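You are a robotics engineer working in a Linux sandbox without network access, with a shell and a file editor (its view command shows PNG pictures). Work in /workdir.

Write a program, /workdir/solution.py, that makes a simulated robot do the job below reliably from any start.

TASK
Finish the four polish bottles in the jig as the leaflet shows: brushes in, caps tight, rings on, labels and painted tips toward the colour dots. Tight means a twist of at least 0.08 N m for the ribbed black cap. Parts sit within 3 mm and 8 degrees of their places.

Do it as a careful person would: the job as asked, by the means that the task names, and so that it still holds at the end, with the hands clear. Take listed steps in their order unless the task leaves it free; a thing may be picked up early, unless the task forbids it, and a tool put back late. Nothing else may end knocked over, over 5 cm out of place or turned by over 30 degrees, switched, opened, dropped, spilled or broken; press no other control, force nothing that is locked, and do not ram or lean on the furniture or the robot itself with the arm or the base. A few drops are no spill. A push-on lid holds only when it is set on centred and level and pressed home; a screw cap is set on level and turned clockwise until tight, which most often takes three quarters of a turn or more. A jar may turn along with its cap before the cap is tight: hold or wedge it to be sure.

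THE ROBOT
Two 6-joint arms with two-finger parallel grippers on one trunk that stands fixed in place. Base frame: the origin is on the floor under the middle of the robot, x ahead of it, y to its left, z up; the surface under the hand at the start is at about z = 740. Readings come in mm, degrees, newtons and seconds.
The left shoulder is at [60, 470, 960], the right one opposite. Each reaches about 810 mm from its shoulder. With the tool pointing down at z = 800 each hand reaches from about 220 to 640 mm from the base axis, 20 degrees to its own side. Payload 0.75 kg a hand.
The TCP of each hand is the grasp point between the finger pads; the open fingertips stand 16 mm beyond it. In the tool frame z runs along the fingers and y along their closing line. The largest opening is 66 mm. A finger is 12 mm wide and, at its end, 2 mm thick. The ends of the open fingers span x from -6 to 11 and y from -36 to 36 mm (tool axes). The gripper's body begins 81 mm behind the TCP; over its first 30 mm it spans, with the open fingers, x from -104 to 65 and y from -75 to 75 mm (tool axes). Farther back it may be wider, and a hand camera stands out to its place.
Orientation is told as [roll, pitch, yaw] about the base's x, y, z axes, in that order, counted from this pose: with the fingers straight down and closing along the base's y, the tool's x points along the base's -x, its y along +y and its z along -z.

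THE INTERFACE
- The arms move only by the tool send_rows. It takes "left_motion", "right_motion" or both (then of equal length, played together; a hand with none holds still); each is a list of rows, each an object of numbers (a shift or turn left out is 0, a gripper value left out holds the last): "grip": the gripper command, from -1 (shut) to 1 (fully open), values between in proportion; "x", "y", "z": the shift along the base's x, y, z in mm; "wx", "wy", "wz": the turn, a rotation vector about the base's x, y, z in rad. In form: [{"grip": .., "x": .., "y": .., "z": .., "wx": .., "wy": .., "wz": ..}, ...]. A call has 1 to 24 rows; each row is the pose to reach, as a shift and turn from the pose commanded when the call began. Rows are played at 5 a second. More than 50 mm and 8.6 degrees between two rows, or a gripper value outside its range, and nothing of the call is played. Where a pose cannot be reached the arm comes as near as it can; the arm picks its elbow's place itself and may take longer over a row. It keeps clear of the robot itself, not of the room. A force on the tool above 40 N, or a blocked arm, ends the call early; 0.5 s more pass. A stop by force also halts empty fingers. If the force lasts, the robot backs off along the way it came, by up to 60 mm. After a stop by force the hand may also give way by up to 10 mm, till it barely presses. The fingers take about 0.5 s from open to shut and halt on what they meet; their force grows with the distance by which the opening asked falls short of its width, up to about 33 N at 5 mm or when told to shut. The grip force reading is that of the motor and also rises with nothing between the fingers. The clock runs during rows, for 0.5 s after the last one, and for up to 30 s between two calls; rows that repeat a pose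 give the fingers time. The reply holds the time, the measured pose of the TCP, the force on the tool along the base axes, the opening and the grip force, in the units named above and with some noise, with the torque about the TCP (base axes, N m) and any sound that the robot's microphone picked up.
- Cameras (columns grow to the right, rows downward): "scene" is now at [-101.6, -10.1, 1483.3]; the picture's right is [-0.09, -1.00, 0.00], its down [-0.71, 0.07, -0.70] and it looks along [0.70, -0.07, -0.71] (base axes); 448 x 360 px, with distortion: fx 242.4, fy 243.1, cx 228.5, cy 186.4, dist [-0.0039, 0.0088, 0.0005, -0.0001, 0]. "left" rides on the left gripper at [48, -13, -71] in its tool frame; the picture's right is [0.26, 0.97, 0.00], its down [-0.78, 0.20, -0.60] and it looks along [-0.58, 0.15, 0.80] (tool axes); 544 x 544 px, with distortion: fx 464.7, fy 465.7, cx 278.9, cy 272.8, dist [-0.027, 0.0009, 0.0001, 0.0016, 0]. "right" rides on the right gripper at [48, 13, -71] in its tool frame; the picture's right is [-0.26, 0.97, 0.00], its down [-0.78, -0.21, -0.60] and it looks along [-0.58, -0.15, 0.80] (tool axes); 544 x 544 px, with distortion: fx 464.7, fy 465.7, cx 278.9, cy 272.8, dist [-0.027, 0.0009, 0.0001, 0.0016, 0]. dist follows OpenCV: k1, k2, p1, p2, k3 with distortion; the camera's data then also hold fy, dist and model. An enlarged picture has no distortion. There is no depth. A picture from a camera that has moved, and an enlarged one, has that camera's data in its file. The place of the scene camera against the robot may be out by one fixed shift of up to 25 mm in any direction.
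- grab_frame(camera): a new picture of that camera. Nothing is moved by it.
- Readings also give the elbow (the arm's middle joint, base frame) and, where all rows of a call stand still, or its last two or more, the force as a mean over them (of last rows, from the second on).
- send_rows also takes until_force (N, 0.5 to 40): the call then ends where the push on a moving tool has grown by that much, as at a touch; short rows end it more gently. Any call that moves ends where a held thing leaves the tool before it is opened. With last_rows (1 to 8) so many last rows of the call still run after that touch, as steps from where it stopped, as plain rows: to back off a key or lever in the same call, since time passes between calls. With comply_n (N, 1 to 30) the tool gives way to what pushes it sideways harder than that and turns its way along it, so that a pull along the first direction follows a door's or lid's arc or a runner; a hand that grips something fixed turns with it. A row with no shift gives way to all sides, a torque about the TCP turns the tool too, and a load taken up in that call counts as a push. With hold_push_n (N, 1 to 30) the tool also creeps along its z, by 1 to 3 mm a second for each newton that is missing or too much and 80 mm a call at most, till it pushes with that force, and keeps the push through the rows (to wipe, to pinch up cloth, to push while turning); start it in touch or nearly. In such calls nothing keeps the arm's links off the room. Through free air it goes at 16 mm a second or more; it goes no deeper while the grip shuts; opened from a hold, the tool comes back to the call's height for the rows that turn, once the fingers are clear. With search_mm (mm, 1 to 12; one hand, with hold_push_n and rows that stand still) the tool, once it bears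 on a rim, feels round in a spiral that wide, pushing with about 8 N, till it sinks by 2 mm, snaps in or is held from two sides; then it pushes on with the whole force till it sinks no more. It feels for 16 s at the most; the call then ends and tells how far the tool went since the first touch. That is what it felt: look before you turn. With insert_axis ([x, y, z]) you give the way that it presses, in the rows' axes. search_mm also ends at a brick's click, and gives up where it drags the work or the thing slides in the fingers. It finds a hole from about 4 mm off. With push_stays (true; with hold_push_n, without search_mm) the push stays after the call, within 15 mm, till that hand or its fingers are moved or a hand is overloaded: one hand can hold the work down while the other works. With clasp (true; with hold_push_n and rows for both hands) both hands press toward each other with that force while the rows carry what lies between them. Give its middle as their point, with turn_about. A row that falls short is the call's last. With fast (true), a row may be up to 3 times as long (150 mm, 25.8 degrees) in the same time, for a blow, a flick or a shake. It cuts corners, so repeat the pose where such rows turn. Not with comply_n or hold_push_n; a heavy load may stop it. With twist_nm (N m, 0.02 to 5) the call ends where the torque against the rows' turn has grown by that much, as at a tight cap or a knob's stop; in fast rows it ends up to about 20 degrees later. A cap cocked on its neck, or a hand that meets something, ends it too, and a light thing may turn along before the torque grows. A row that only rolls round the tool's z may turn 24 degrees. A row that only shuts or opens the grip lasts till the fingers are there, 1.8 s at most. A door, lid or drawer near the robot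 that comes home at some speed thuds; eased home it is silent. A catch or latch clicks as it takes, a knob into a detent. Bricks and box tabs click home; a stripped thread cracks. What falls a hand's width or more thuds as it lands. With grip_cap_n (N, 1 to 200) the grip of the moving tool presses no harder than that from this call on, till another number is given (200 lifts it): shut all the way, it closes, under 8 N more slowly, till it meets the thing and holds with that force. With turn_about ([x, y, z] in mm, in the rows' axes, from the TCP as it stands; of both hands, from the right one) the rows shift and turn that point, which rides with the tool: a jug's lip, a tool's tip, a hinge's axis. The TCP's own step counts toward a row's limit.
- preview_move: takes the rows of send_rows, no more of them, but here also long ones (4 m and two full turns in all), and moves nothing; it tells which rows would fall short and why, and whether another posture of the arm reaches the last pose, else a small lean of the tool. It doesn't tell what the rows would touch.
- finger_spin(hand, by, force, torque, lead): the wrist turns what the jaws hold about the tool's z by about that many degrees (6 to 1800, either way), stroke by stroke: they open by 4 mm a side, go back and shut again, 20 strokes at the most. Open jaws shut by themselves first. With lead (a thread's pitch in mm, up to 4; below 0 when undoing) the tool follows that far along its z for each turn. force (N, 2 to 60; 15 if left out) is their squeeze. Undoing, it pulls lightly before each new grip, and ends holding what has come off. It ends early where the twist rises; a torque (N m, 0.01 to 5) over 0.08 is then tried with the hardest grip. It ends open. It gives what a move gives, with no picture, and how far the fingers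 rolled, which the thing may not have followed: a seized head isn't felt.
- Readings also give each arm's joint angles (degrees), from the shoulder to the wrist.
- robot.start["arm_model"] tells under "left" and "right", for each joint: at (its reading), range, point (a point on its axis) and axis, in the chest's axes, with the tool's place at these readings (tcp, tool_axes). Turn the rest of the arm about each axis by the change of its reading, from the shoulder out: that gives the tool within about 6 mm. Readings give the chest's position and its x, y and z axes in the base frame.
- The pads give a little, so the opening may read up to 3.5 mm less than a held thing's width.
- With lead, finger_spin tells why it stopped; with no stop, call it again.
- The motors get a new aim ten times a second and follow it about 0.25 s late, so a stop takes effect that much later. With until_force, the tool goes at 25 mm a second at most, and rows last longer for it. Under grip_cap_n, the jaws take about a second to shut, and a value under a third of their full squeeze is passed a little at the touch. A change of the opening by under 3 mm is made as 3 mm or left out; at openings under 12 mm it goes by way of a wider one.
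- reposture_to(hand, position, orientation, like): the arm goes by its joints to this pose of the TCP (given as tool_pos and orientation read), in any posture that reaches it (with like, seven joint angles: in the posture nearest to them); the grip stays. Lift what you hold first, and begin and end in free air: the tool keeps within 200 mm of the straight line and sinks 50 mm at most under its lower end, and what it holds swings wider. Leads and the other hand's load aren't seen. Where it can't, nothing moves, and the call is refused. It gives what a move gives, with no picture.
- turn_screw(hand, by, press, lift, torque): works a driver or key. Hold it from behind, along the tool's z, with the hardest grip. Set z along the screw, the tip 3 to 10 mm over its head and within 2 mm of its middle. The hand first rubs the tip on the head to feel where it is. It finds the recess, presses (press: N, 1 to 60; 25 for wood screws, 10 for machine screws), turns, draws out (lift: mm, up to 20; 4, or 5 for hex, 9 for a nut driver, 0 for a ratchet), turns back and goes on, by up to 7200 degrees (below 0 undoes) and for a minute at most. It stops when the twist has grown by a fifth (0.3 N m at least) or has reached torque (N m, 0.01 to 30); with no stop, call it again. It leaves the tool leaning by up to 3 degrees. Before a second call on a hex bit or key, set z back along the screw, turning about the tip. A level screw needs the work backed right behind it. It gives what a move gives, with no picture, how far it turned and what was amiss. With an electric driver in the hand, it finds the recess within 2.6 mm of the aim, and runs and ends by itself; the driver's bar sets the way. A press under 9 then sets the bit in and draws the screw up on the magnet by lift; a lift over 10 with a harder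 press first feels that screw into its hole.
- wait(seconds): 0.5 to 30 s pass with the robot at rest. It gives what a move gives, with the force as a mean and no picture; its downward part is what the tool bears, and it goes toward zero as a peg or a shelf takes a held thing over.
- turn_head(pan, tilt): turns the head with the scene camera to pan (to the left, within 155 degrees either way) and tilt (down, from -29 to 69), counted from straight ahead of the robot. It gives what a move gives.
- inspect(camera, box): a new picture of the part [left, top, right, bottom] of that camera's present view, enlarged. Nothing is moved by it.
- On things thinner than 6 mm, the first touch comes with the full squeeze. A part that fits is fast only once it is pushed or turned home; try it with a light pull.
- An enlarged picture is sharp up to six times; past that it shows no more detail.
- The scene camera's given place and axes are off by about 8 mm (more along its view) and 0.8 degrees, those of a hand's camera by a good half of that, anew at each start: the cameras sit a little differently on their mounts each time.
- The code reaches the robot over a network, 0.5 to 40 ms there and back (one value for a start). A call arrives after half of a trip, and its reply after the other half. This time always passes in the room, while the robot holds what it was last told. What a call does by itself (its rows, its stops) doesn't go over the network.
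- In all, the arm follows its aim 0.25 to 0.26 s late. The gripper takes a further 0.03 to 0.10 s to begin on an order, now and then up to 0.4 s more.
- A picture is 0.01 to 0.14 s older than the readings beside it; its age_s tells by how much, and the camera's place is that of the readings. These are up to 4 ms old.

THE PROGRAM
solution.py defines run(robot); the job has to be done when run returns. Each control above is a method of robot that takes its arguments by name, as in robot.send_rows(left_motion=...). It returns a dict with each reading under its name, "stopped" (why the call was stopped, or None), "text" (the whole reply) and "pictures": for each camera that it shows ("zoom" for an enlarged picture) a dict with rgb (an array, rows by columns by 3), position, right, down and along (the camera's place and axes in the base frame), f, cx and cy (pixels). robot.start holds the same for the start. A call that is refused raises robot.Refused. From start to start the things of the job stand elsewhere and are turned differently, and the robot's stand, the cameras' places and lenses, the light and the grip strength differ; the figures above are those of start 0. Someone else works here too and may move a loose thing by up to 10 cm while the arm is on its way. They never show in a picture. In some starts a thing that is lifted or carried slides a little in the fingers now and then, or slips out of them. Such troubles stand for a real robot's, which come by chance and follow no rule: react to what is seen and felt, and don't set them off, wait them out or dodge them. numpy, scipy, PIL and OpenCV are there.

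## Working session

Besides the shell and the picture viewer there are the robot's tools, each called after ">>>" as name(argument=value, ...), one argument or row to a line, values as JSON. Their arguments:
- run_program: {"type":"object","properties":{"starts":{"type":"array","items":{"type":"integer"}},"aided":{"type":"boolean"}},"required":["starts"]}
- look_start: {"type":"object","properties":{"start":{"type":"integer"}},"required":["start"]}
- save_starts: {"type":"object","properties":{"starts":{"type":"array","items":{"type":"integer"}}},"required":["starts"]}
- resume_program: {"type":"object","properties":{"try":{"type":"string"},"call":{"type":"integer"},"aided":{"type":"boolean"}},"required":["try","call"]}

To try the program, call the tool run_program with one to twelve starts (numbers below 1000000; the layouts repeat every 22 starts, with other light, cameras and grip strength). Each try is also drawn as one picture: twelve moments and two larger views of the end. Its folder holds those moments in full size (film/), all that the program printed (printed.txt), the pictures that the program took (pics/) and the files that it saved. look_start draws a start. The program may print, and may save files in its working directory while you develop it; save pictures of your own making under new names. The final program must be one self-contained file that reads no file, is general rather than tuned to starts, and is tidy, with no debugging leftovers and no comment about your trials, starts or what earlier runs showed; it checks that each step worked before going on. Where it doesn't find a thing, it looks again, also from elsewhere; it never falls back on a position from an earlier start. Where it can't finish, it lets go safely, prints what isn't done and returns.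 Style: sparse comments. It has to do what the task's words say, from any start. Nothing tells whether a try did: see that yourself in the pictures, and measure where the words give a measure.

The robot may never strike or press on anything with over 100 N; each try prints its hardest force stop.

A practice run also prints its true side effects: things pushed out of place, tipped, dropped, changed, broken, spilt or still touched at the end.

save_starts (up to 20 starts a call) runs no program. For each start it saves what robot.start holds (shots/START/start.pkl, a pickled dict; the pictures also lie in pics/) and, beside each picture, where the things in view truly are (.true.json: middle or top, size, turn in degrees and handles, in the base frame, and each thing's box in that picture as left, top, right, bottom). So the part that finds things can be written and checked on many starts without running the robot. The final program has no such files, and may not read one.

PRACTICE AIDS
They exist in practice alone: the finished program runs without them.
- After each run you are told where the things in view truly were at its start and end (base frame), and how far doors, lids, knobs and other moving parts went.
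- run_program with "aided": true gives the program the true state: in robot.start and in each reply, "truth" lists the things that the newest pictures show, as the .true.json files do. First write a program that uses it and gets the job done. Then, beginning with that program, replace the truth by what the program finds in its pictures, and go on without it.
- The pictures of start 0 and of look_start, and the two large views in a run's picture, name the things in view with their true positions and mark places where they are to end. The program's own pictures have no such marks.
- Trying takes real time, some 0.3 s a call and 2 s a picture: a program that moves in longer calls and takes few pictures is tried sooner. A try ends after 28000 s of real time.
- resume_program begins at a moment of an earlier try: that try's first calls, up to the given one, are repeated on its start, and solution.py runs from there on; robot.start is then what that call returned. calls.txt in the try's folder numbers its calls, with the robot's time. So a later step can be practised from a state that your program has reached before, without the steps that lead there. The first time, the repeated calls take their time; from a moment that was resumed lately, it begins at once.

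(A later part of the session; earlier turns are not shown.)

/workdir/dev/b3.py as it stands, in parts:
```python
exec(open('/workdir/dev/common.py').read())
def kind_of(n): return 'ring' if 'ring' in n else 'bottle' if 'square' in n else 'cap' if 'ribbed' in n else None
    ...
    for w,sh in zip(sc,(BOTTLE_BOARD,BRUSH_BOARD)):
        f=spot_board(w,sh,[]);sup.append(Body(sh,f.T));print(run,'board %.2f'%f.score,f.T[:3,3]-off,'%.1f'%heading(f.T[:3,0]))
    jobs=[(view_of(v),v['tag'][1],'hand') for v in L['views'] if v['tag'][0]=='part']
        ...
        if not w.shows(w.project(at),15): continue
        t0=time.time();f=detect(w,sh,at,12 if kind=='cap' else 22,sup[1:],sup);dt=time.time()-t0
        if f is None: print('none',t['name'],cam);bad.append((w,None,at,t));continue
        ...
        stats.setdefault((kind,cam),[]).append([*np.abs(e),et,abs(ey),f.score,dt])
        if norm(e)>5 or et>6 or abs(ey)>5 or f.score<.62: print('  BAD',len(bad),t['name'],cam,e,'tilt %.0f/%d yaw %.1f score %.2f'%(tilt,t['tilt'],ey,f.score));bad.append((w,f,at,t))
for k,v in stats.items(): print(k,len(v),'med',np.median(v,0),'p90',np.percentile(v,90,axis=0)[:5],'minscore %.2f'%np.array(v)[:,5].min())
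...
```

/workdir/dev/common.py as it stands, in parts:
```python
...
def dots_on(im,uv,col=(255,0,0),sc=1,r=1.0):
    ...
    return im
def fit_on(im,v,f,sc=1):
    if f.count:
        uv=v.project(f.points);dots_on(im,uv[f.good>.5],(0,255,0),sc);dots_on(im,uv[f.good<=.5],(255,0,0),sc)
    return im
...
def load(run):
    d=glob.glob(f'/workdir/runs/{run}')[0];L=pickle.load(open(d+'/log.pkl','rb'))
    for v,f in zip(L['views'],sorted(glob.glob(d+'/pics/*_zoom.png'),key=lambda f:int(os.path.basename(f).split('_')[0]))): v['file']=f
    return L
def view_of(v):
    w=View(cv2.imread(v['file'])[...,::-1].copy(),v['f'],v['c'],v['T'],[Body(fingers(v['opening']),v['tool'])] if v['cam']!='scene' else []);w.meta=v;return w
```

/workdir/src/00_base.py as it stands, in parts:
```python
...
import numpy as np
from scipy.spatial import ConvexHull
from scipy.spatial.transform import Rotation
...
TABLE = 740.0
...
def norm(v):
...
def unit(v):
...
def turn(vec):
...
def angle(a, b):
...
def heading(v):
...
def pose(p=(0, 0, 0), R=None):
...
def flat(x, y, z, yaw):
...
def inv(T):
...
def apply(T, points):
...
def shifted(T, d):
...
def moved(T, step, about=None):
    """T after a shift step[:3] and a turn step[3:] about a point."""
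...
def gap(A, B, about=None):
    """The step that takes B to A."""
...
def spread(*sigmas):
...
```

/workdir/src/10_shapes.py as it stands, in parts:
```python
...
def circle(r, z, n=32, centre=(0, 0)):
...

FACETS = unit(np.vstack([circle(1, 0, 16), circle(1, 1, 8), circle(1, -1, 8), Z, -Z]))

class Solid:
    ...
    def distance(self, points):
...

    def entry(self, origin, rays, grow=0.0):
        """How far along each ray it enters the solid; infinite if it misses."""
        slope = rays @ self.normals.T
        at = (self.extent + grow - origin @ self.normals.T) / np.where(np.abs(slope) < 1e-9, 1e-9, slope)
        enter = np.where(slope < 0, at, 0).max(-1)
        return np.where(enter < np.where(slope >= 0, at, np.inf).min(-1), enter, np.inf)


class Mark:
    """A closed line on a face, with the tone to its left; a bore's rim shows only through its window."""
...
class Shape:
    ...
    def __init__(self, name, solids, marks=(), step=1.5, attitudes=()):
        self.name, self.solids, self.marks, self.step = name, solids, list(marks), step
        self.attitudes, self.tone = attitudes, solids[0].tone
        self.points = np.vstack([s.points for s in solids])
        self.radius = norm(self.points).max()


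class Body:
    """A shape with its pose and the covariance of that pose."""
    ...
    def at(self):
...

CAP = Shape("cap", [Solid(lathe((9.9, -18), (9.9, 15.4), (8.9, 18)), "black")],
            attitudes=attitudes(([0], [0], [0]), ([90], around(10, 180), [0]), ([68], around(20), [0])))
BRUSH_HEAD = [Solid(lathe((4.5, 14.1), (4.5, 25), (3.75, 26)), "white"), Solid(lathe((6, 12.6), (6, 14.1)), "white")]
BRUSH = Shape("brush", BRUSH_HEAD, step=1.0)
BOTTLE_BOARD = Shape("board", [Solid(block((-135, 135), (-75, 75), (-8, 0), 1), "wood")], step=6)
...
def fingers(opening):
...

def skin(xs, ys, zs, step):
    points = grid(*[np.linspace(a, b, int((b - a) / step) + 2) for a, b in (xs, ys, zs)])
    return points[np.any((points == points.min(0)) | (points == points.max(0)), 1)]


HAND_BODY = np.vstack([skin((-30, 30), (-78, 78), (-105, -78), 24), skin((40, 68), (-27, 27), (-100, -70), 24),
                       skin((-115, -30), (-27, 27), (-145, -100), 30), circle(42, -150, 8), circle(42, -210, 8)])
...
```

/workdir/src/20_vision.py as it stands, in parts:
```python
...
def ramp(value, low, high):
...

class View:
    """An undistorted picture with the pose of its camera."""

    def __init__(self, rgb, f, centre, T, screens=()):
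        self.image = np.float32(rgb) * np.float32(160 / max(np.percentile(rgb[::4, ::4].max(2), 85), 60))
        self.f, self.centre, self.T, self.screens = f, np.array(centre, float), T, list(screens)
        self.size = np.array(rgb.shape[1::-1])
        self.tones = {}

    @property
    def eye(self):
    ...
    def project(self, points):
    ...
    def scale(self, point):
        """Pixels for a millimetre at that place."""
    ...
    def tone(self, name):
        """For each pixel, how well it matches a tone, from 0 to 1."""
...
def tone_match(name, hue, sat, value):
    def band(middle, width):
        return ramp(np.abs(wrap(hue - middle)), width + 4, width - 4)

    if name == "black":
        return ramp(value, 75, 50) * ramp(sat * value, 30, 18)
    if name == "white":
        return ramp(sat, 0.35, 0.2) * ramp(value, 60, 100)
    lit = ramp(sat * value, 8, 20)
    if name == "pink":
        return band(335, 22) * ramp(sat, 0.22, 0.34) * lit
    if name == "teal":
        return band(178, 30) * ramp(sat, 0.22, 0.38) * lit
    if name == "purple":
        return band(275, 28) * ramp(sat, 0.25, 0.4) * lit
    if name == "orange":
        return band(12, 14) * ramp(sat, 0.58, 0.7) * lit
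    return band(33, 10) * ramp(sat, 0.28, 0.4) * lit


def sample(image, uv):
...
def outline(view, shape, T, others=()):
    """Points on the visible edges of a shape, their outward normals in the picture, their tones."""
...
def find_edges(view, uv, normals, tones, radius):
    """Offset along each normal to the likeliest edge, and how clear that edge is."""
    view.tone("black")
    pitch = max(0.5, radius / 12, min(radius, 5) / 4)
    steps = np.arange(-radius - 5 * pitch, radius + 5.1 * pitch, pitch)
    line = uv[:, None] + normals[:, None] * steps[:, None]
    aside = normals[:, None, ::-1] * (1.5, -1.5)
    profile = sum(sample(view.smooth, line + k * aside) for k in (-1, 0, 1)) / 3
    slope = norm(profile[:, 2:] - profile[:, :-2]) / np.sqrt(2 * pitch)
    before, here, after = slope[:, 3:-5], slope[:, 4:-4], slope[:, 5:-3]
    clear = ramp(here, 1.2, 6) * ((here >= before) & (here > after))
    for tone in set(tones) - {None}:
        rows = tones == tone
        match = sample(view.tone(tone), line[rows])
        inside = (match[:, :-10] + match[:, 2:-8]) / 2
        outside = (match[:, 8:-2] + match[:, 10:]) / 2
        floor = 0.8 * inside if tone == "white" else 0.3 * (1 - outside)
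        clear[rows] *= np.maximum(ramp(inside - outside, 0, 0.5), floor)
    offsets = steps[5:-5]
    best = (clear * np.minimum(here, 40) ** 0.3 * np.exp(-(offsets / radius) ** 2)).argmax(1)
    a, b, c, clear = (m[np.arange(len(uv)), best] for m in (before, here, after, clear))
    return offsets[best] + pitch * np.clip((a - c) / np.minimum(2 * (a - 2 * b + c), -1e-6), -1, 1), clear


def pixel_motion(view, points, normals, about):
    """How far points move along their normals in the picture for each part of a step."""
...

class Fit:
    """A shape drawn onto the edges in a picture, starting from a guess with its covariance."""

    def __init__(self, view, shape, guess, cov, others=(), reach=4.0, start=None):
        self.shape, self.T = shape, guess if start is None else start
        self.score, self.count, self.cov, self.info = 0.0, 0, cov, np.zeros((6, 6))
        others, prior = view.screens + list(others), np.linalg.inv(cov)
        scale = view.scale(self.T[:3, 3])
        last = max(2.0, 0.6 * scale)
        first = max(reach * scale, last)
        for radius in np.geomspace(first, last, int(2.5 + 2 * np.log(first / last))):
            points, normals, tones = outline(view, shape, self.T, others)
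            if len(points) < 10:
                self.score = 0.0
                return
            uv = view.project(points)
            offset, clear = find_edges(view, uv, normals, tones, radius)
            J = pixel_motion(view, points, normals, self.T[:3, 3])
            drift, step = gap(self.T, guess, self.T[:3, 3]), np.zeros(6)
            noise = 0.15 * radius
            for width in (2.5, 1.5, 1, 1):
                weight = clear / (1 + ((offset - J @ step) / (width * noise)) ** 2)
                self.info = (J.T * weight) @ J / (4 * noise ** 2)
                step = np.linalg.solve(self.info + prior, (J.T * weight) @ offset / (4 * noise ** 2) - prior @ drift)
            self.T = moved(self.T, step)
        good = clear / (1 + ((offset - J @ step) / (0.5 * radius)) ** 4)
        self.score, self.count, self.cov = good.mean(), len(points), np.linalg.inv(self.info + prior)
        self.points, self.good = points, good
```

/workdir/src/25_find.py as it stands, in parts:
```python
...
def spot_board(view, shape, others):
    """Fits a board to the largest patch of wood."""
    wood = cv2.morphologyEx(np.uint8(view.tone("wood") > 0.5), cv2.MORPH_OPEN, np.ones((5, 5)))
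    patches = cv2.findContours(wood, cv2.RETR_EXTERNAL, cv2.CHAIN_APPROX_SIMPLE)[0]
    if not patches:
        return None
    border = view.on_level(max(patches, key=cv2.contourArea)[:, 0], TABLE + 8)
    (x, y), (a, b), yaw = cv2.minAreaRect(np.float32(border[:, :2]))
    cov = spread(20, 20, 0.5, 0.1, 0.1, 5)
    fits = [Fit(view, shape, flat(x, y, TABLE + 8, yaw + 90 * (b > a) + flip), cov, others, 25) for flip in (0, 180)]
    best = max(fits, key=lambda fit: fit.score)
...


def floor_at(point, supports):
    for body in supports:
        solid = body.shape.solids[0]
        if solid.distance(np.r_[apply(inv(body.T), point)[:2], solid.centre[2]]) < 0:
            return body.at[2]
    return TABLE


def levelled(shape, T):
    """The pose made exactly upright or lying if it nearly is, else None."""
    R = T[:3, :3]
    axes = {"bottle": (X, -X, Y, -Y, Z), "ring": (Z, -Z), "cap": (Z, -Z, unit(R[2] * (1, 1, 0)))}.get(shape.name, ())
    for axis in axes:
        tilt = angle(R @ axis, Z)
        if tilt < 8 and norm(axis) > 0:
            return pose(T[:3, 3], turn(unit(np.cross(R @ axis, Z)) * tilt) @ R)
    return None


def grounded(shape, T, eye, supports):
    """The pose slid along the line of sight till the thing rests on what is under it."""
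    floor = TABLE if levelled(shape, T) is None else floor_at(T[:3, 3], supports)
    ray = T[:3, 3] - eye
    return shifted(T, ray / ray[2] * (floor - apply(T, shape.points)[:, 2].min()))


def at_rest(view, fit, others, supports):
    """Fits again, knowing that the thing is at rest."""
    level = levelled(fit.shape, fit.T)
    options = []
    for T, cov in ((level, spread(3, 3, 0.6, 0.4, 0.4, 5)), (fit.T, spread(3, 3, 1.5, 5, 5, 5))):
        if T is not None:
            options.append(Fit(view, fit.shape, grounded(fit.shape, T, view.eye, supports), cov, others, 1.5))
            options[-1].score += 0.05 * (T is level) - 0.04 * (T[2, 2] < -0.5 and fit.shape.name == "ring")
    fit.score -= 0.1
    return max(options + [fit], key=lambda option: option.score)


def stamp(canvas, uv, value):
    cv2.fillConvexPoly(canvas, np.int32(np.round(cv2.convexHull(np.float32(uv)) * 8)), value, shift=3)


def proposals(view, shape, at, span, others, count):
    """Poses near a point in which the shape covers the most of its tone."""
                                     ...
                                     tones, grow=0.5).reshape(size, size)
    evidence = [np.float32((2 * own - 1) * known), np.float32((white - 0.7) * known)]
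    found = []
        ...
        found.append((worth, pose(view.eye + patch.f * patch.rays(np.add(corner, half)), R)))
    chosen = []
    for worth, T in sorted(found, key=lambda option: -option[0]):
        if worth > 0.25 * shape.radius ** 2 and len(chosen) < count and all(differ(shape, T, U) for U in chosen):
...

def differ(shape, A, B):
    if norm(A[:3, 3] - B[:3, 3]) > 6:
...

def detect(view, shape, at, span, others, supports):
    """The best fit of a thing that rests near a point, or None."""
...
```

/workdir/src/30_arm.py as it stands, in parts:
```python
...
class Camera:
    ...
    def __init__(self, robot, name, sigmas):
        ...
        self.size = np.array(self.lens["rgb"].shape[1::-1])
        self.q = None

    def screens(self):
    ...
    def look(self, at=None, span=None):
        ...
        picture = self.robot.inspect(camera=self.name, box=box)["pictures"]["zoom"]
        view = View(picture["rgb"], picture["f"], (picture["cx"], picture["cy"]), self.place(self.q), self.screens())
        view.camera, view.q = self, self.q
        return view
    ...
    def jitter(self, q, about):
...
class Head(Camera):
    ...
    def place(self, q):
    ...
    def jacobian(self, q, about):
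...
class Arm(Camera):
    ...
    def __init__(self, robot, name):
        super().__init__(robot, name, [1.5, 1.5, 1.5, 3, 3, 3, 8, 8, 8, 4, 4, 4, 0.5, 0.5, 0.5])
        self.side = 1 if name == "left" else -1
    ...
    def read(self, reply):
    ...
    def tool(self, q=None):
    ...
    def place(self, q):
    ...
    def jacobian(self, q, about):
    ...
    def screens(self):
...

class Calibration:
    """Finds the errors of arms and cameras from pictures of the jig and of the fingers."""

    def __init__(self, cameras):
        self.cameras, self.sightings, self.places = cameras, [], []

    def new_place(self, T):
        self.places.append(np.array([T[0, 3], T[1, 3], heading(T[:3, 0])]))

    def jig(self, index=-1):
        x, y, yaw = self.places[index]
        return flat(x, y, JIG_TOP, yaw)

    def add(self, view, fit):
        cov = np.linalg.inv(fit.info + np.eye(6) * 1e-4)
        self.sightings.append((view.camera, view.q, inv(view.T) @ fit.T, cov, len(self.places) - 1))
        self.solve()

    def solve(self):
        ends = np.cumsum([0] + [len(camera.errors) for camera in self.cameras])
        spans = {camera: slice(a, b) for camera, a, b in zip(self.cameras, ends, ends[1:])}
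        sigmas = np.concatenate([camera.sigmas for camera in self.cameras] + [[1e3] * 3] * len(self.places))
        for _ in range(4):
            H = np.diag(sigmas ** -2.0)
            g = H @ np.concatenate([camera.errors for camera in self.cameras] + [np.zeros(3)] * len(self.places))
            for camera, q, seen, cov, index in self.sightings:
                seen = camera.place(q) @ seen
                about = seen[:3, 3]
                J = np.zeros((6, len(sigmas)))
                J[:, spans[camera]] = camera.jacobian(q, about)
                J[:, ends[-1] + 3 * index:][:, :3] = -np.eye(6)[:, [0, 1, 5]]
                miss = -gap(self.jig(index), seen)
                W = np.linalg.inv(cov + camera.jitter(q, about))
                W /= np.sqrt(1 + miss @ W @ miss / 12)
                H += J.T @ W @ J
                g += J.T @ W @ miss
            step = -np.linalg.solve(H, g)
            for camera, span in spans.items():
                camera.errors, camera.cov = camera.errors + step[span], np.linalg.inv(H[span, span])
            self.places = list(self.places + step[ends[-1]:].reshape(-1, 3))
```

View /workdir/m1.png

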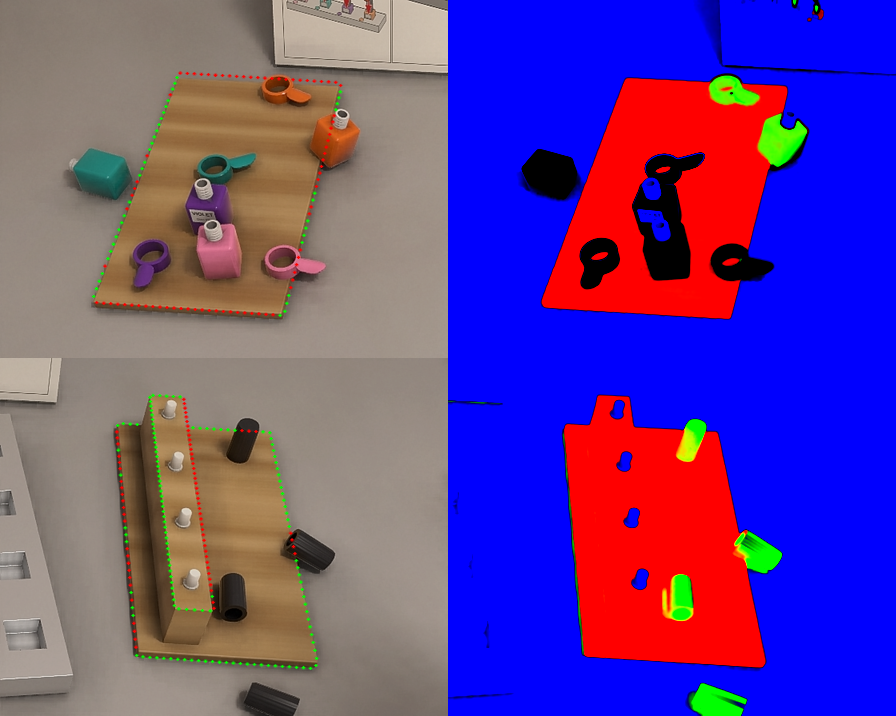

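```bash
cd /workdir; python3 - <<'E'
s=open('src/25_find.py').read()
s=s.replace("cov = spread(20, 20, 0.5, 0.1, 0.1, 5)","cov = spread(20, 20, 8, 1, 1, 5)")
open('src/25_find.py','w').write(s)
s=open('src/20_vision.py').read()
s=s.replace('''class View:''','''def white_balance(rgb):
    """Channel gains that give the plain surroundings one and the same warm grey."""
    pixels = np.float32(rgb[::3, ::3]).reshape(-1, 3)
    top = pixels.max(1)
    plain = pixels[(top > 0.6 * np.percentile(top, 85)) & (pixels.min(1) > 0.7 * top)]
    return np.float32((1, 0.95, 0.93)) / np.median(plain / plain[:, :1], 0)


class View:''')
open('src/20_vision.py','w').write(s)
s=open('src/30_arm.py').read()
s=s.replace('''        self.q = None
''','''        self.balance, self.q = white_balance(self.lens["rgb"]), None
''')
s=s.replace('''        view = View(picture["rgb"], picture["f"], (picture["cx"], picture["cy"]), self.place(self.q), self.screens())
''','''        view = View(picture["rgb"] * self.balance, picture["f"], (picture["cx"], picture["cy"]),
                    self.place(self.q), self.screens())
''')
s=s.replace("8, 8, 8, 4, 4, 4, 0.5","6, 6, 4, 4, 4, 4, 0.5")
i=s.index('class Calibration')
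s=s[:i]+'''class Calibration:
    """Finds the errors of arms and cameras from pictures of the fingers and of flat things."""

    def __init__(self, cameras):
        self.cameras, self.sightings, self.places, self.marks = cameras, [], [], {}

    def mark(self, body):
        """From now on the body counts as a landmark that lies at a new place."""
        self.marks[body] = len(self.places)
        self.places.append(body.T)

    def add(self, view, fit, body=None):
        """Takes in a fit of a landmark or, with none given, of the fingers."""
        cov = np.linalg.inv(fit.info + np.eye(6) * 1e-4) + spread(*[0.15 if fit.shape.name != "board" else 0.6] * 3, 0.1, 0.1, 0.1)
        self.sightings.append((view.camera, view.q, inv(view.T) @ fit.T, cov, self.marks.get(body)))
        self.solve()
        view.T = view.camera.place(view.q)
        for body, index in self.marks.items():
            body.T = self.places[index]

    def solve(self):
        ends = np.cumsum([0] + [len(camera.errors) for camera in self.cameras])
        spans = {camera: slice(a, b) for camera, a, b in zip(self.cameras, ends, ends[1:])}
        sigmas = np.concatenate([camera.sigmas for camera in self.cameras] + [[1e3] * 3] * len(self.places))
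        level = np.eye(6)[:, [0, 1, 5]]
        for _ in range(3):
            H = np.diag(sigmas ** -2.0)
            g = H @ np.concatenate([camera.errors for camera in self.cameras] + [np.zeros(3)] * len(self.places))
            for camera, q, seen, cov, index in self.sightings:
                seen = camera.place(q) @ seen
                about = seen[:3, 3]
                J = np.zeros((6, len(sigmas)))
                J[:, spans[camera]] = camera.jacobian(q, about)
                if index is None:
                    J[:, spans[camera]][:, :9] = 0
                    miss = -gap(camera.tool(q), seen)
                else:
                    J[:, ends[-1] + 3 * index:][:, :3] = -level
                    miss, cov = -gap(self.places[index], seen), cov + camera.jitter(q, about)
                W = np.linalg.inv(cov)
                W /= np.sqrt(1 + miss @ W @ miss / 12)
                H += J.T @ W @ J
                g += J.T @ W @ miss
            step = -np.linalg.solve(H, g)
            for camera, span in spans.items():
                camera.errors, camera.cov = camera.errors + step[span], np.linalg.inv(H[span, span])
            self.places = [moved(T, level @ d) for T, d in zip(self.places, step[ends[-1]:].reshape(-1, 3))]
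'''
open('src/30_arm.py','w').write(s)
s=open('dev/common.py').read()
s=s.replace("    return L\n","    for v in L['views']: v['wb']=_wb(d,v['cam'])\n    return L\nimport functools\n@functools.cache\ndef _wb(d,cam): return white_balance(cv2.imread(f'{d}/pics/000_{cam}.png')[...,::-1])\n")
s=s.replace("[...,::-1].copy(),v['f']","[...,::-1]*v['wb'],v['f']")
open('dev/common.py','w').write(s)
s=open('dev/b3.py').read()
s=s.replace("sup.append(Body(sh,f.T));","w.T=flat(*(off+[576,310 if sh is BOTTLE_BOARD else -245,748]),np.round(heading(f.T[:3,0])/180)*180)@inv(f.T)@w.T;sup.append(Body(sh,flat(*(off+[576,310 if sh is BOTTLE_BOARD else -245,748]),0)));")
open('dev/b3.py','w').write(s)
E
time python3 dev/b3.py
```

```text
010_start4 board 0.57 [584.21 315.86 734.03] 0.2
010_start4 board 0.50 [ 584.3  -245.68  747.09] 0.0
none teal swatch ring hand
  BAD 1 ribbed black cap hand [-0.3   0.35 -3.  ] tilt 76/90 yaw 0.0 score 0.90
none ribbed black cap hand
  BAD 3 square purple bottle scene [10.83  3.73 -4.93] tilt 16/0 yaw 4.6 score 0.52
  BAD 4 ribbed black cap scene [-5.52 -0.91 -0.14] tilt 90/90 yaw 0.0 score 0.80
  BAD 5 ribbed black cap scene [-7.08 -0.35 -0.16] tilt 90/90 yaw 0.0 score 0.81
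  BAD 6 ribbed black cap scene [ 0.55 -2.54 -5.05] tilt 90/110 yaw 0.0 score 0.78
010_start13 board 0.59 [589.99 316.68 735.92] 179.9
010_start13 board 0.51 [ 571.48 -241.38  755.05] -0.6
none purple swatch ring hand
  BAD 8 ribbed black cap hand [ 1.06 -0.46  0.11] tilt 0/0 yaw 0.0 score 0.50
  BAD 9 ribbed black cap scene [-6.06 -3.57  0.09] tilt 93/90 yaw 0.0 score 0.91
  BAD 10 ribbed black cap scene [ 4.83 -0.05 -5.79] tilt 82/90 yaw 0.0 score 0.73
  BAD 11 ribbed black cap scene [ 15.29  -6.06 -13.74] tilt 83/0 yaw 0.0 score 1.00
010_start20 board 0.57 [590.22 315.96 734.58] 179.7
010_start20 board 0.61 [ 590.48 -250.29  734.73] -0.1
  BAD 12 square teal bottle hand [ 5.92 -1.59 -7.55] tilt 17/0 yaw -1.1 score 0.51
  BAD 13 ribbed black cap hand [ 5.08  0.51 -2.93] tilt 80/90 yaw 0.0 score 0.87
  BAD 14 square purple bottle scene [ 5.87  1.22 -8.37] tilt 105/49 yaw 0.0 score 0.87
  BAD 15 ribbed black cap scene [-7.31  2.69 -0.1 ] tilt 90/90 yaw 0.0 score 0.64
  BAD 16 ribbed black cap scene [-2.97  1.76 -0.11] tilt 90/90 yaw 0.0 score 0.52
010_start6 board 0.61 [592.74 316.39 738.09] -0.2
010_start6 board 0.60 [ 594.63 -250.45  731.98] -0.6
  BAD 17 square purple bottle hand [ 3.4  -3.69 -3.15] tilt 19/0 yaw 4.9 score 0.47
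  BAD 18 purple swatch ring hand [2.15 0.29 1.64] tilt 180/0 yaw 178.5 score 0.73
  BAD 19 square teal bottle scene [-4.88 -3.29  0.21] tilt 90/90 yaw 0.0 score 0.88
  BAD 20 square purple bottle scene [2.76 0.12 0.3 ] tilt 6/0 yaw -17.7 score 0.63
  BAD 21 square orange bottle scene [ 7.53  3.09 -5.68] tilt 10/0 yaw -1.0 score 0.85
  BAD 22 ribbed black cap scene [-9.02 -1.31 -0.  ] tilt 90/90 yaw 0.0 score 0.76
  BAD 23 ribbed black cap scene [-1.4  -1.7  -4.57] tilt 83/117 yaw 0.0 score 0.45
  BAD 24 ribbed black cap scene [-11.03   0.77   1.71] tilt 95/90 yaw 0.0 score 0.75
009_start3 board 0.58 [586.18 315.1  739.54] 0.2
009_start3 board 0.65 [ 590.87 -249.89  735.49] -0.0
none purple swatch ring hand
  BAD 26 ribbed black cap hand [ 0.56 -0.96 -3.6 ] tilt 77/90 yaw 0.0 score 0.79
  BAD 27 ribbed black cap hand [-0.96  1.01 -3.14] tilt 79/90 yaw 0.0 score 0.87
  BAD 28 ribbed black cap scene [ 2.64 -2.33 -5.69] tilt 83/90 yaw 0.0 score 0.95
  BAD 29 ribbed black cap scene [-5.71  1.28 -0.04] tilt 90/90 yaw 0.0 score 0.94
009_start15 board 0.62 [587.25 315.56 739.12] 179.4
009_start15 board 0.61 [ 584.87 -250.3   738.25] -0.6
  BAD 30 square teal bottle hand [ 6.46 -1.86 -7.38] tilt 22/0 yaw 3.5 score 0.42
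  BAD 31 ribbed black cap hand [ 0.6  -0.64 -4.51] tilt 78/90 yaw 0.0 score 0.74
  BAD 32 ribbed black cap scene [-4.76  0.97 -1.25] tilt 108/112 yaw 0.0 score 0.74
('bottle', 'hand') 19 med [1.04 0.57 0.63 0.26 0.38 0.82 0.37] p90 [ 3.9   1.75  3.99 17.35  1.61] minscore 0.42
('cap', 'hand') 13 med [0.96 0.67 1.34 3.06 0.   0.87 0.08] p90 [ 4.25  0.97  3.51 12.99  0.  ] minscore 0.50
('bottle', 'scene') 24 med [1.47 1.68 0.14 0.21 0.16 0.85 0.3 ] p90 [5.57 3.03 3.59 9.07 2.31] minscore 0.52
('ring', 'scene') 24 med [1.18 0.59 0.06 0.15 0.32 0.95 0.18] p90 [3.08 1.43 0.41 0.68 1.17] minscore 0.79
('cap', 'scene') 22 med [3.88 0.86 0.15 0.15 0.   0.82 0.05] p90 [ 8.85  2.68  5.63 18.57  0.  ] minscore 0.45
('ring', 'hand') 7 med [0.91 0.6  0.87 0.16 0.14 0.88 0.21] p90 [ 2.36  1.06  1.43 72.59 71.67] minscore 0.73
real	0m24.389s
user	0m23.997s
sys	0m0.340s
```

View /workdir/m1.png

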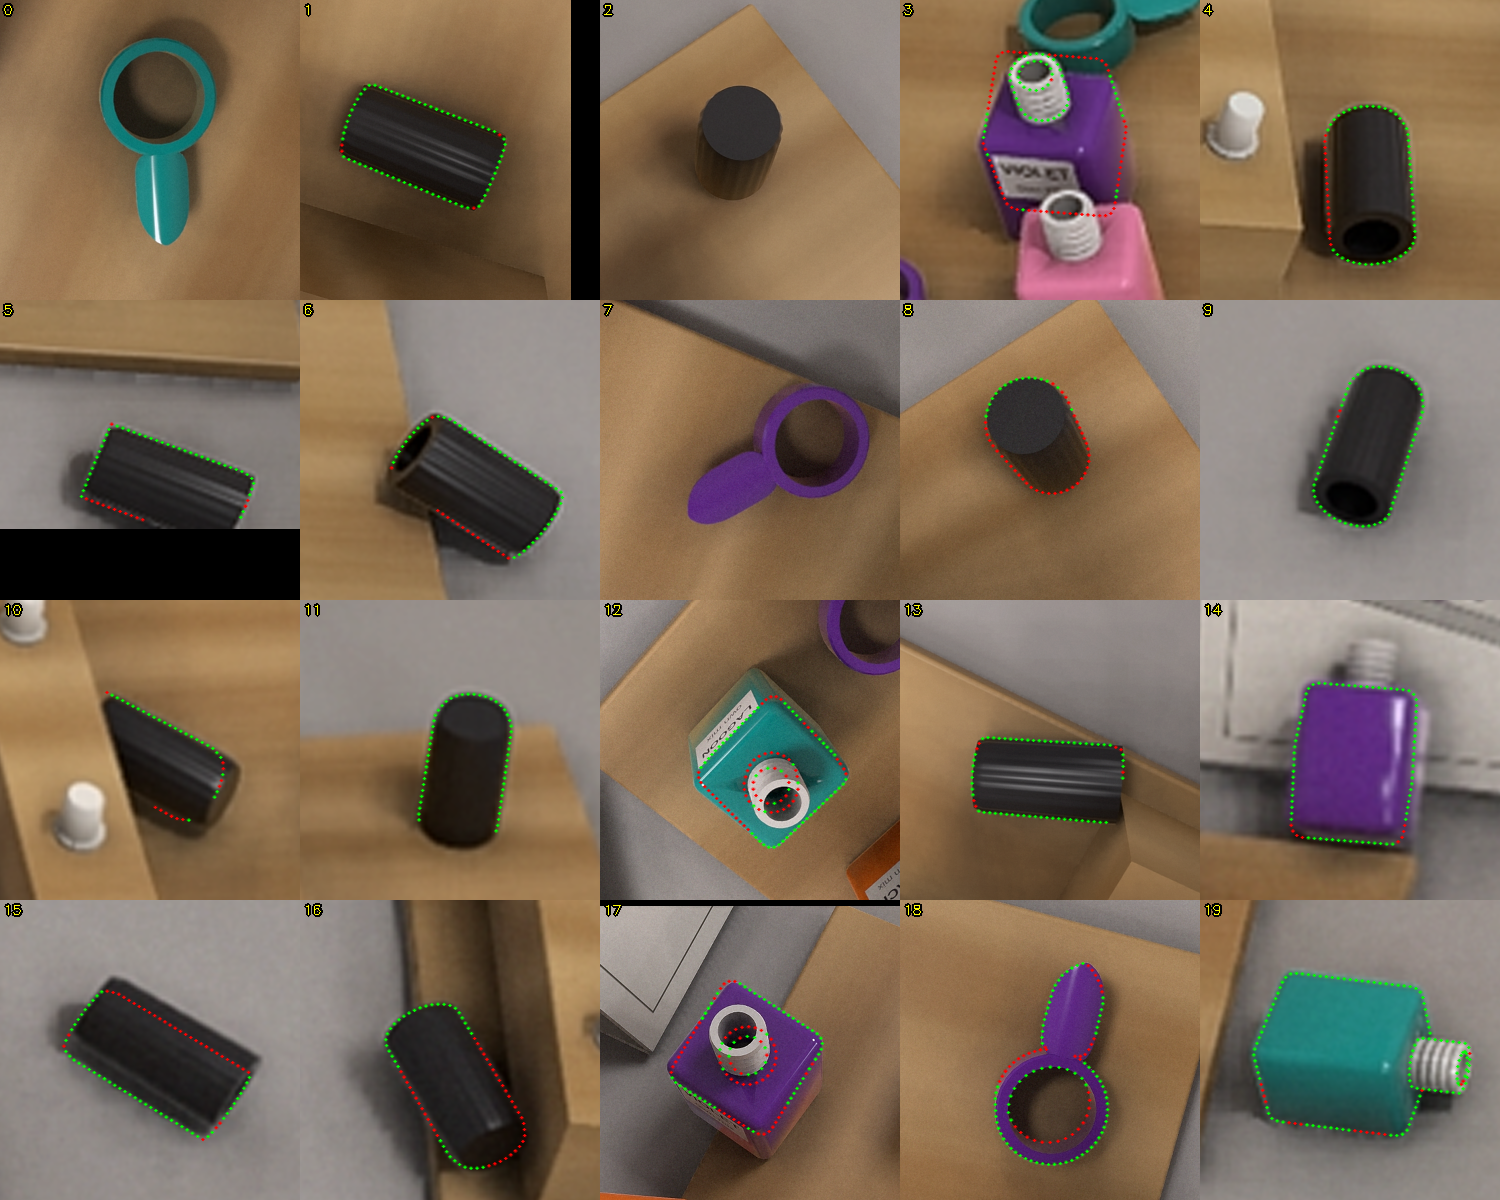

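```bash
cd /workdir; python3 - <<'E'
s=open('src/20_vision.py').read()
i=s.index('class Fit:')
s=s[:i]+'''class Fit:
    """A shape drawn onto the edges in pictures, starting from a guess with its covariance.

    The pose is the one that the first picture shows; each other camera may be off a little.
    """

    def __init__(self, views, shape, guess, cov, others=(), reach=4.0, start=None):
        self.shape, self.T, self.cov = shape, guess if start is None else start, cov
        self.score, self.count = 0.0, 0
        prior = np.linalg.inv(block_diag(cov, *[spread(*[view.play] * 3, 0.3, 0.3, 0.3) for view in views[1:]]))
        slips = np.zeros((len(views), 6))
        for stage in np.geomspace(reach, 0.6, int(2.5 + 2 * np.log(reach / 0.6))):
            traces = [self.trace(view, moved(self.T, slip), stage, others) for view, slip in zip(views, slips)]
            counts = [len(trace[0]) for trace in traces]
            if counts[0] < 10:
                return
            points, motion, offset, clear = (np.concatenate(column) for column in zip(*traces))
            source = np.repeat(np.arange(len(views)), counts)
            J = np.hstack([motion] + [motion * (source == i)[:, None] for i in range(1, len(views))])
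            drift = np.r_[gap(self.T, guess, self.T[:3, 3]), slips[1:].ravel()]
            step = np.zeros(len(prior))
            for width in (0.4, 0.25, 0.15, 0.15):
                weight = 11 * clear / (1 + ((offset - J @ step) / width) ** 2)
                info = (J.T * weight) @ J
                step = np.linalg.solve(info + prior, (J.T * weight) @ offset - prior @ drift)
            self.T = moved(self.T, step[:6])
            slips[1:] += step[6:].reshape(-1, 6)
        self.good = clear / (1 + ((offset - J @ step) / 0.5) ** 4)
        self.scores = [self.good[source == i].sum() / max(count, 1) for i, count in enumerate(counts)]
        self.score, self.count = self.good.sum() / (len(points) + 2), counts[0]
        self.info, self.cov = info[:6, :6], np.linalg.inv(info + prior)[:6, :6]
        self.poses = [moved(self.T, slip) for slip in slips]
        self.points, self.source = points, source

    def trace(self, view, T, reach, others):
        """Edge points, how they move and how far off they are, in units of the search radius."""
        points, normals, tones = outline(view, self.shape, T, view.screens + list(others))
        if not len(points):
            return points, np.zeros((0, 6)), np.zeros(0), np.zeros(0)
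        radius = max(2.0, reach * view.scale(T[:3, 3]))
        offset, clear = find_edges(view, view.project(points), normals, tones, radius)
        return points, pixel_motion(view, points, normals, T[:3, 3]) / radius, offset / radius, clear
'''
s=s.replace("def __init__(self, rgb, f, centre, T, screens=()):","def __init__(self, rgb, f, centre, T, screens=(), play=1.5):")
s=s.replace("        self.tones = {}\n","        self.play, self.tones = play, {}\n")
s=s.replace('''        match = sample(view.tone(tone), line[rows])
        inside = (match[:, :-10] + match[:, 2:-8]) / 2
        outside = (match[:, 8:-2] + match[:, 10:]) / 2
        floor = 0.8 * inside if tone == "white" else 0.3 * (1 - outside)
        clear[rows] *= np.maximum(ramp(inside - outside, 0, 0.5), floor)
''','''        match = profile[rows].max(2) if tone == "black" else sample(view.tone(tone), line[rows])
        inside = (match[:, :-10] + match[:, 2:-8]) / 2
        outside = (match[:, 8:-2] + match[:, 10:]) / 2
        if tone == "black":
            clear[rows] *= ramp(inside / (outside + 5), 0.95, 0.7) * ramp(inside, 135, 95)
        else:
            least = 0.8 * inside if tone == "white" else 0.5 * (1 - outside)
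            clear[rows] *= np.maximum(ramp(inside - outside, 0, 0.5), least)
''')
s=s.replace("return ramp(value, 75, 50) * ramp(sat * value, 30, 18)","return ramp(value + sat * value, 125, 85)")
open('src/20_vision.py','w').write(s)
s=open('src/00_base.py').read()
s=s.replace("from scipy.spatial import ConvexHull","from scipy.linalg import block_diag\nfrom scipy.spatial import ConvexHull")
open('src/00_base.py','w').write(s)
s=open('src/25_find.py').read()
s=s.replace("[Fit(view, shape, flat(","[Fit([view], shape, flat(")
i=s.index('def floor_at');j=s.index('def stamp')
s=s[:i]+'''def floor_at(point, supports):
    for body in supports:
        solid = body.shape.solids[0]
        if solid.distance(np.r_[apply(inv(body.T), point)[:2], solid.centre[2]]) < 0:
            return body.at[2]
    return TABLE


def levelled(shape, T, within=10):
    """The pose made exactly upright or lying if it nearly is, else None."""
    R = T[:3, :3]
    axes = {"bottle": (X, -X, Y, -Y, Z), "ring": (Z, -Z), "cap": (Z, -Z, unit(R[2] * (1, 1, 0)))}.get(shape.name, ())
    for axis in axes:
        tilt = angle(R @ axis, Z)
        if tilt < within and norm(axis) > 0:
            return pose(T[:3, 3], turn(unit(np.cross(R @ axis, Z)) * tilt) @ R)
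    return None


def grounded(shape, T, eye, floor):
    """The pose slid along the line of sight till the thing touches that level."""
    ray = T[:3, 3] - eye
    return shifted(T, ray / ray[2] * (floor - apply(T, shape.points)[:, 2].min()))


def at_rest(views, shape, T, others, supports, reach):
    """Fits of a thing that stands or lies level, or else leans on something, marked down as far as they are unlikely."""
    level, eye = levelled(shape, T), views[0].eye
    fits = []
    if level is not None:
        for floor in {TABLE} | {body.at[2] for body in supports}:
            guess = grounded(shape, level, eye, floor)
            if any(floor_at(guess[:3, 3] + d, supports) == floor for d in circle(4, 0, 4)):
                fits.append(Fit(views, shape, guess, spread(6, 6, 0.8, 0.4, 0.4, 10), others, reach + 1))
    if level is None or angle(level[:3, 2], T[:3, 2]) > 3:
        fit = Fit(views, shape, grounded(shape, T, eye, TABLE), spread(8, 8, 3, 10, 10, 12), others, reach)
        fit = Fit(views, shape, grounded(shape, fit.T, eye, TABLE), spread(6, 6, 1.5, 8, 8, 8), others, 1.5, fit.T)
        filled = apply(fit.T, shape.surface)
        nearest = min(solid.distance(apply(inv(body.T), filled)).min()
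                      for body in supports for solid in body.shape.solids)
        fit.score -= 0.03 + 0.07 * ramp(nearest, 2, 5) + 0.2 * ramp(-nearest, 2, 6)
        fits.append(fit)
    for fit in fits:
        fit.score -= 0.05 * (shape.name == "ring" and fit.T[2, 2] < 0.5)
    return fits


'''+s[j:]
s=s.replace("evidence = [np.float32((2 * own - 1) * known), np.float32((white - 0.7) * known)]","evidence = [np.float32((own - 0.3) * known), np.float32(0.7 * (white - 0.5) * known)]")
i=s.index('    chosen = []\n');j=s.index('def differ')
s=s[:i]+'''    chosen = {True: [], False: []}
    for worth, T in sorted(found, key=lambda option: -option[0]):
        steady = levelled(shape, T) is not None
        group = chosen[steady]
        if worth > 50 and len(group) < count and all(differ(shape, T, U) for U in group):
            group.append(T)
    return chosen[True] + chosen[False]


'''+s[j:]
i=s.index('def detect')
s=s[:i]+'''def turned_over(T):
    return T @ pose(R=turn(X * 180))


def detect(views, shape, at, span, others, supports):
    """The best fit of a thing that rests near a point, or None."""
    fits = []
    for view in views[:2]:
        for T in proposals(view, shape, at, span, others, 5 if shape.name == "bottle" else 3):
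            tries = at_rest([view], shape, T, others, supports, 3.5)
            fits += sorted(tries, key=lambda fit: -fit.score)[:2]
    starts = []
    for fit in sorted(fits, key=lambda fit: -fit.score):
        if fit.score > 0.2 and len(starts) < 6 and all(differ(shape, fit.T, T) for T in starts):
            starts.append(fit.T)
    if shape.name == "cap":
        starts = starts[:4] + [turned_over(T) for T in starts[:4]]
    fits = [fit for T in starts for fit in at_rest(views, shape, T, others, supports, 3.0)]
    return max(fits, key=lambda fit: fit.score, default=None)
'''
open('src/25_find.py','w').write(s)
s=open('src/10_shapes.py').read()
s=s.replace("""        self.radius = norm(self.points).max()
""","""        self.radius = norm(self.points).max()
        self.surface = np.vstack([solid.surface() for solid in solids]) if len(attitudes) else self.points
""")
s=s.replace('''    def entry(self''','''    def surface(self, step=5.0):
        """Points spread over its faces."""
        spans = zip(self.points.min(0), self.points.max(0))
        rays = skin(*spans, step) - self.points.mean(0)
        slope = np.maximum(rays @ self.normals.T, 1e-9)
        return self.points.mean(0) + rays * ((self.extent - self.points.mean(0) @ self.normals.T) / slope).min(1)[:, None]

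    def entry(self''')
k=s.index('def skin');l=s.index('HAND_BODY')
sk=s[k:l];s=s[:k]+s[l:];s=s.replace('FACETS = ',sk+'FACETS = ',1)
s=s.replace('''(8.9, 18)), "black")],
''','''(8.9, 18)), "black")],
            [Mark(circle(8.9, 18, 16)), Mark(circle(6.6, -18, 16)[::-1], -Z, "black")],
''')
open('src/10_shapes.py','w').write(s)
s=open('dev/common.py').read()
s=s.replace("uv=v.project(f.points);dots_on(im,uv[f.good>.5],(0,255,0),sc);dots_on(im,uv[f.good<=.5],(255,0,0),sc)","m=f.source==k;uv=v.project(f.points[m]);g=f.good[m];dots_on(im,uv[g>.6],(0,255,0),sc);dots_on(im,uv[(g<=.6)&(g>.3)],(255,255,0),sc);dots_on(im,uv[g<=.3],(255,0,0),sc)").replace("def fit_on(im,v,f,sc=1)","def fit_on(im,v,f,sc=1,k=0)").replace("!='scene' else []);","!='scene' else [],4 if v['cam']=='scene' else 1.5);")
open('dev/common.py','w').write(s)
s=open('dev/b3.py').read()
s=s.replace("w.T=flat(*(off+[576,310 if sh is BOTTLE_BOARD else -245,748]),np.round(heading(f.T[:3,0])/180)*180)@inv(f.T)@w.T;","w.T=shifted(w.T,off+[576,310 if sh is BOTTLE_BOARD else -245,748]-f.T[:3,3]);").replace(";print(run,'board %.2f'%f.score,f.T[:3,3]-off,'%.1f'%heading(f.T[:3,0]))","")
s=s.replace("f=detect(w,sh","f=detect([w]+([sc[int(t['centre'][1]<0)]] if cam=='hand' else []),sh").replace("if norm(e)>5 or","if norm(e)>(5 if cam=='hand' else 8) or").replace("12 if kind=='cap' else 22,sup[1:]","12 if kind=='cap' else 22,sup[1:]")
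open('dev/b3.py','w').write(s)
E
time python3 dev/b3.py
```

```text
  BAD 0 orange swatch ring scene [ 4.05 -6.27  3.37] tilt 22/20 yaw 0.0 score 0.75
  BAD 1 ribbed black cap hand [ 9.36  2.85 -7.53] tilt 90/90 yaw 0.0 score 0.64
  BAD 2 ribbed black cap hand [6.71 4.12 0.39] tilt 90/90 yaw 0.0 score 0.64
  BAD 3 teal swatch ring scene [10.43  3.9  -8.01] tilt 0/0 yaw -0.6 score 0.85
  BAD 4 square purple bottle scene [ 11.59   1.79 -11.05] tilt 90/49 yaw 0.0 score 0.71
  BAD 5 ribbed black cap scene [ 2.53 -1.53 -6.05] tilt 100/90 yaw 0.0 score 0.56
  BAD 6 ribbed black cap scene [ 0.45 -3.2  -3.72] tilt 106/117 yaw 0.0 score 0.66
  BAD 7 ribbed black cap scene [ 7.26 -4.35 -8.03] tilt 90/90 yaw 0.0 score 0.83
('bottle', 'hand') 19 med [0.72 0.53 0.61 0.23 0.2  0.82 0.82] p90 [1.49 1.23 1.07 0.53 0.66] minscore 0.74
('ring', 'hand') 10 med [0.76 0.66 0.79 0.22 0.2  0.87 0.52] p90 [2.2  1.27 1.42 0.43 0.41] minscore 0.76
('cap', 'hand') 14 med [0.99 0.7  0.41 0.21 0.   0.81 0.24] p90 [5.93 2.39 1.73 0.45 0.  ] minscore 0.64
('bottle', 'scene') 24 med [0.8  1.36 0.12 0.23 0.41 0.82 0.39] p90 [3.81 2.78 0.5  0.38 1.44] minscore 0.71
('ring', 'scene') 24 med [1.38 0.52 0.12 0.13 0.44 0.89 0.25] p90 [4.02 1.9  0.96 0.68 1.03] minscore 0.75
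('cap', 'scene') 21 med [3.34 1.28 0.26 0.14 0.   0.78 0.12] p90 [6.56 3.2  3.72 2.33 0.  ] minscore 0.56
real	0m44.287s
user	0m44.179s
sys	0m0.100s
```

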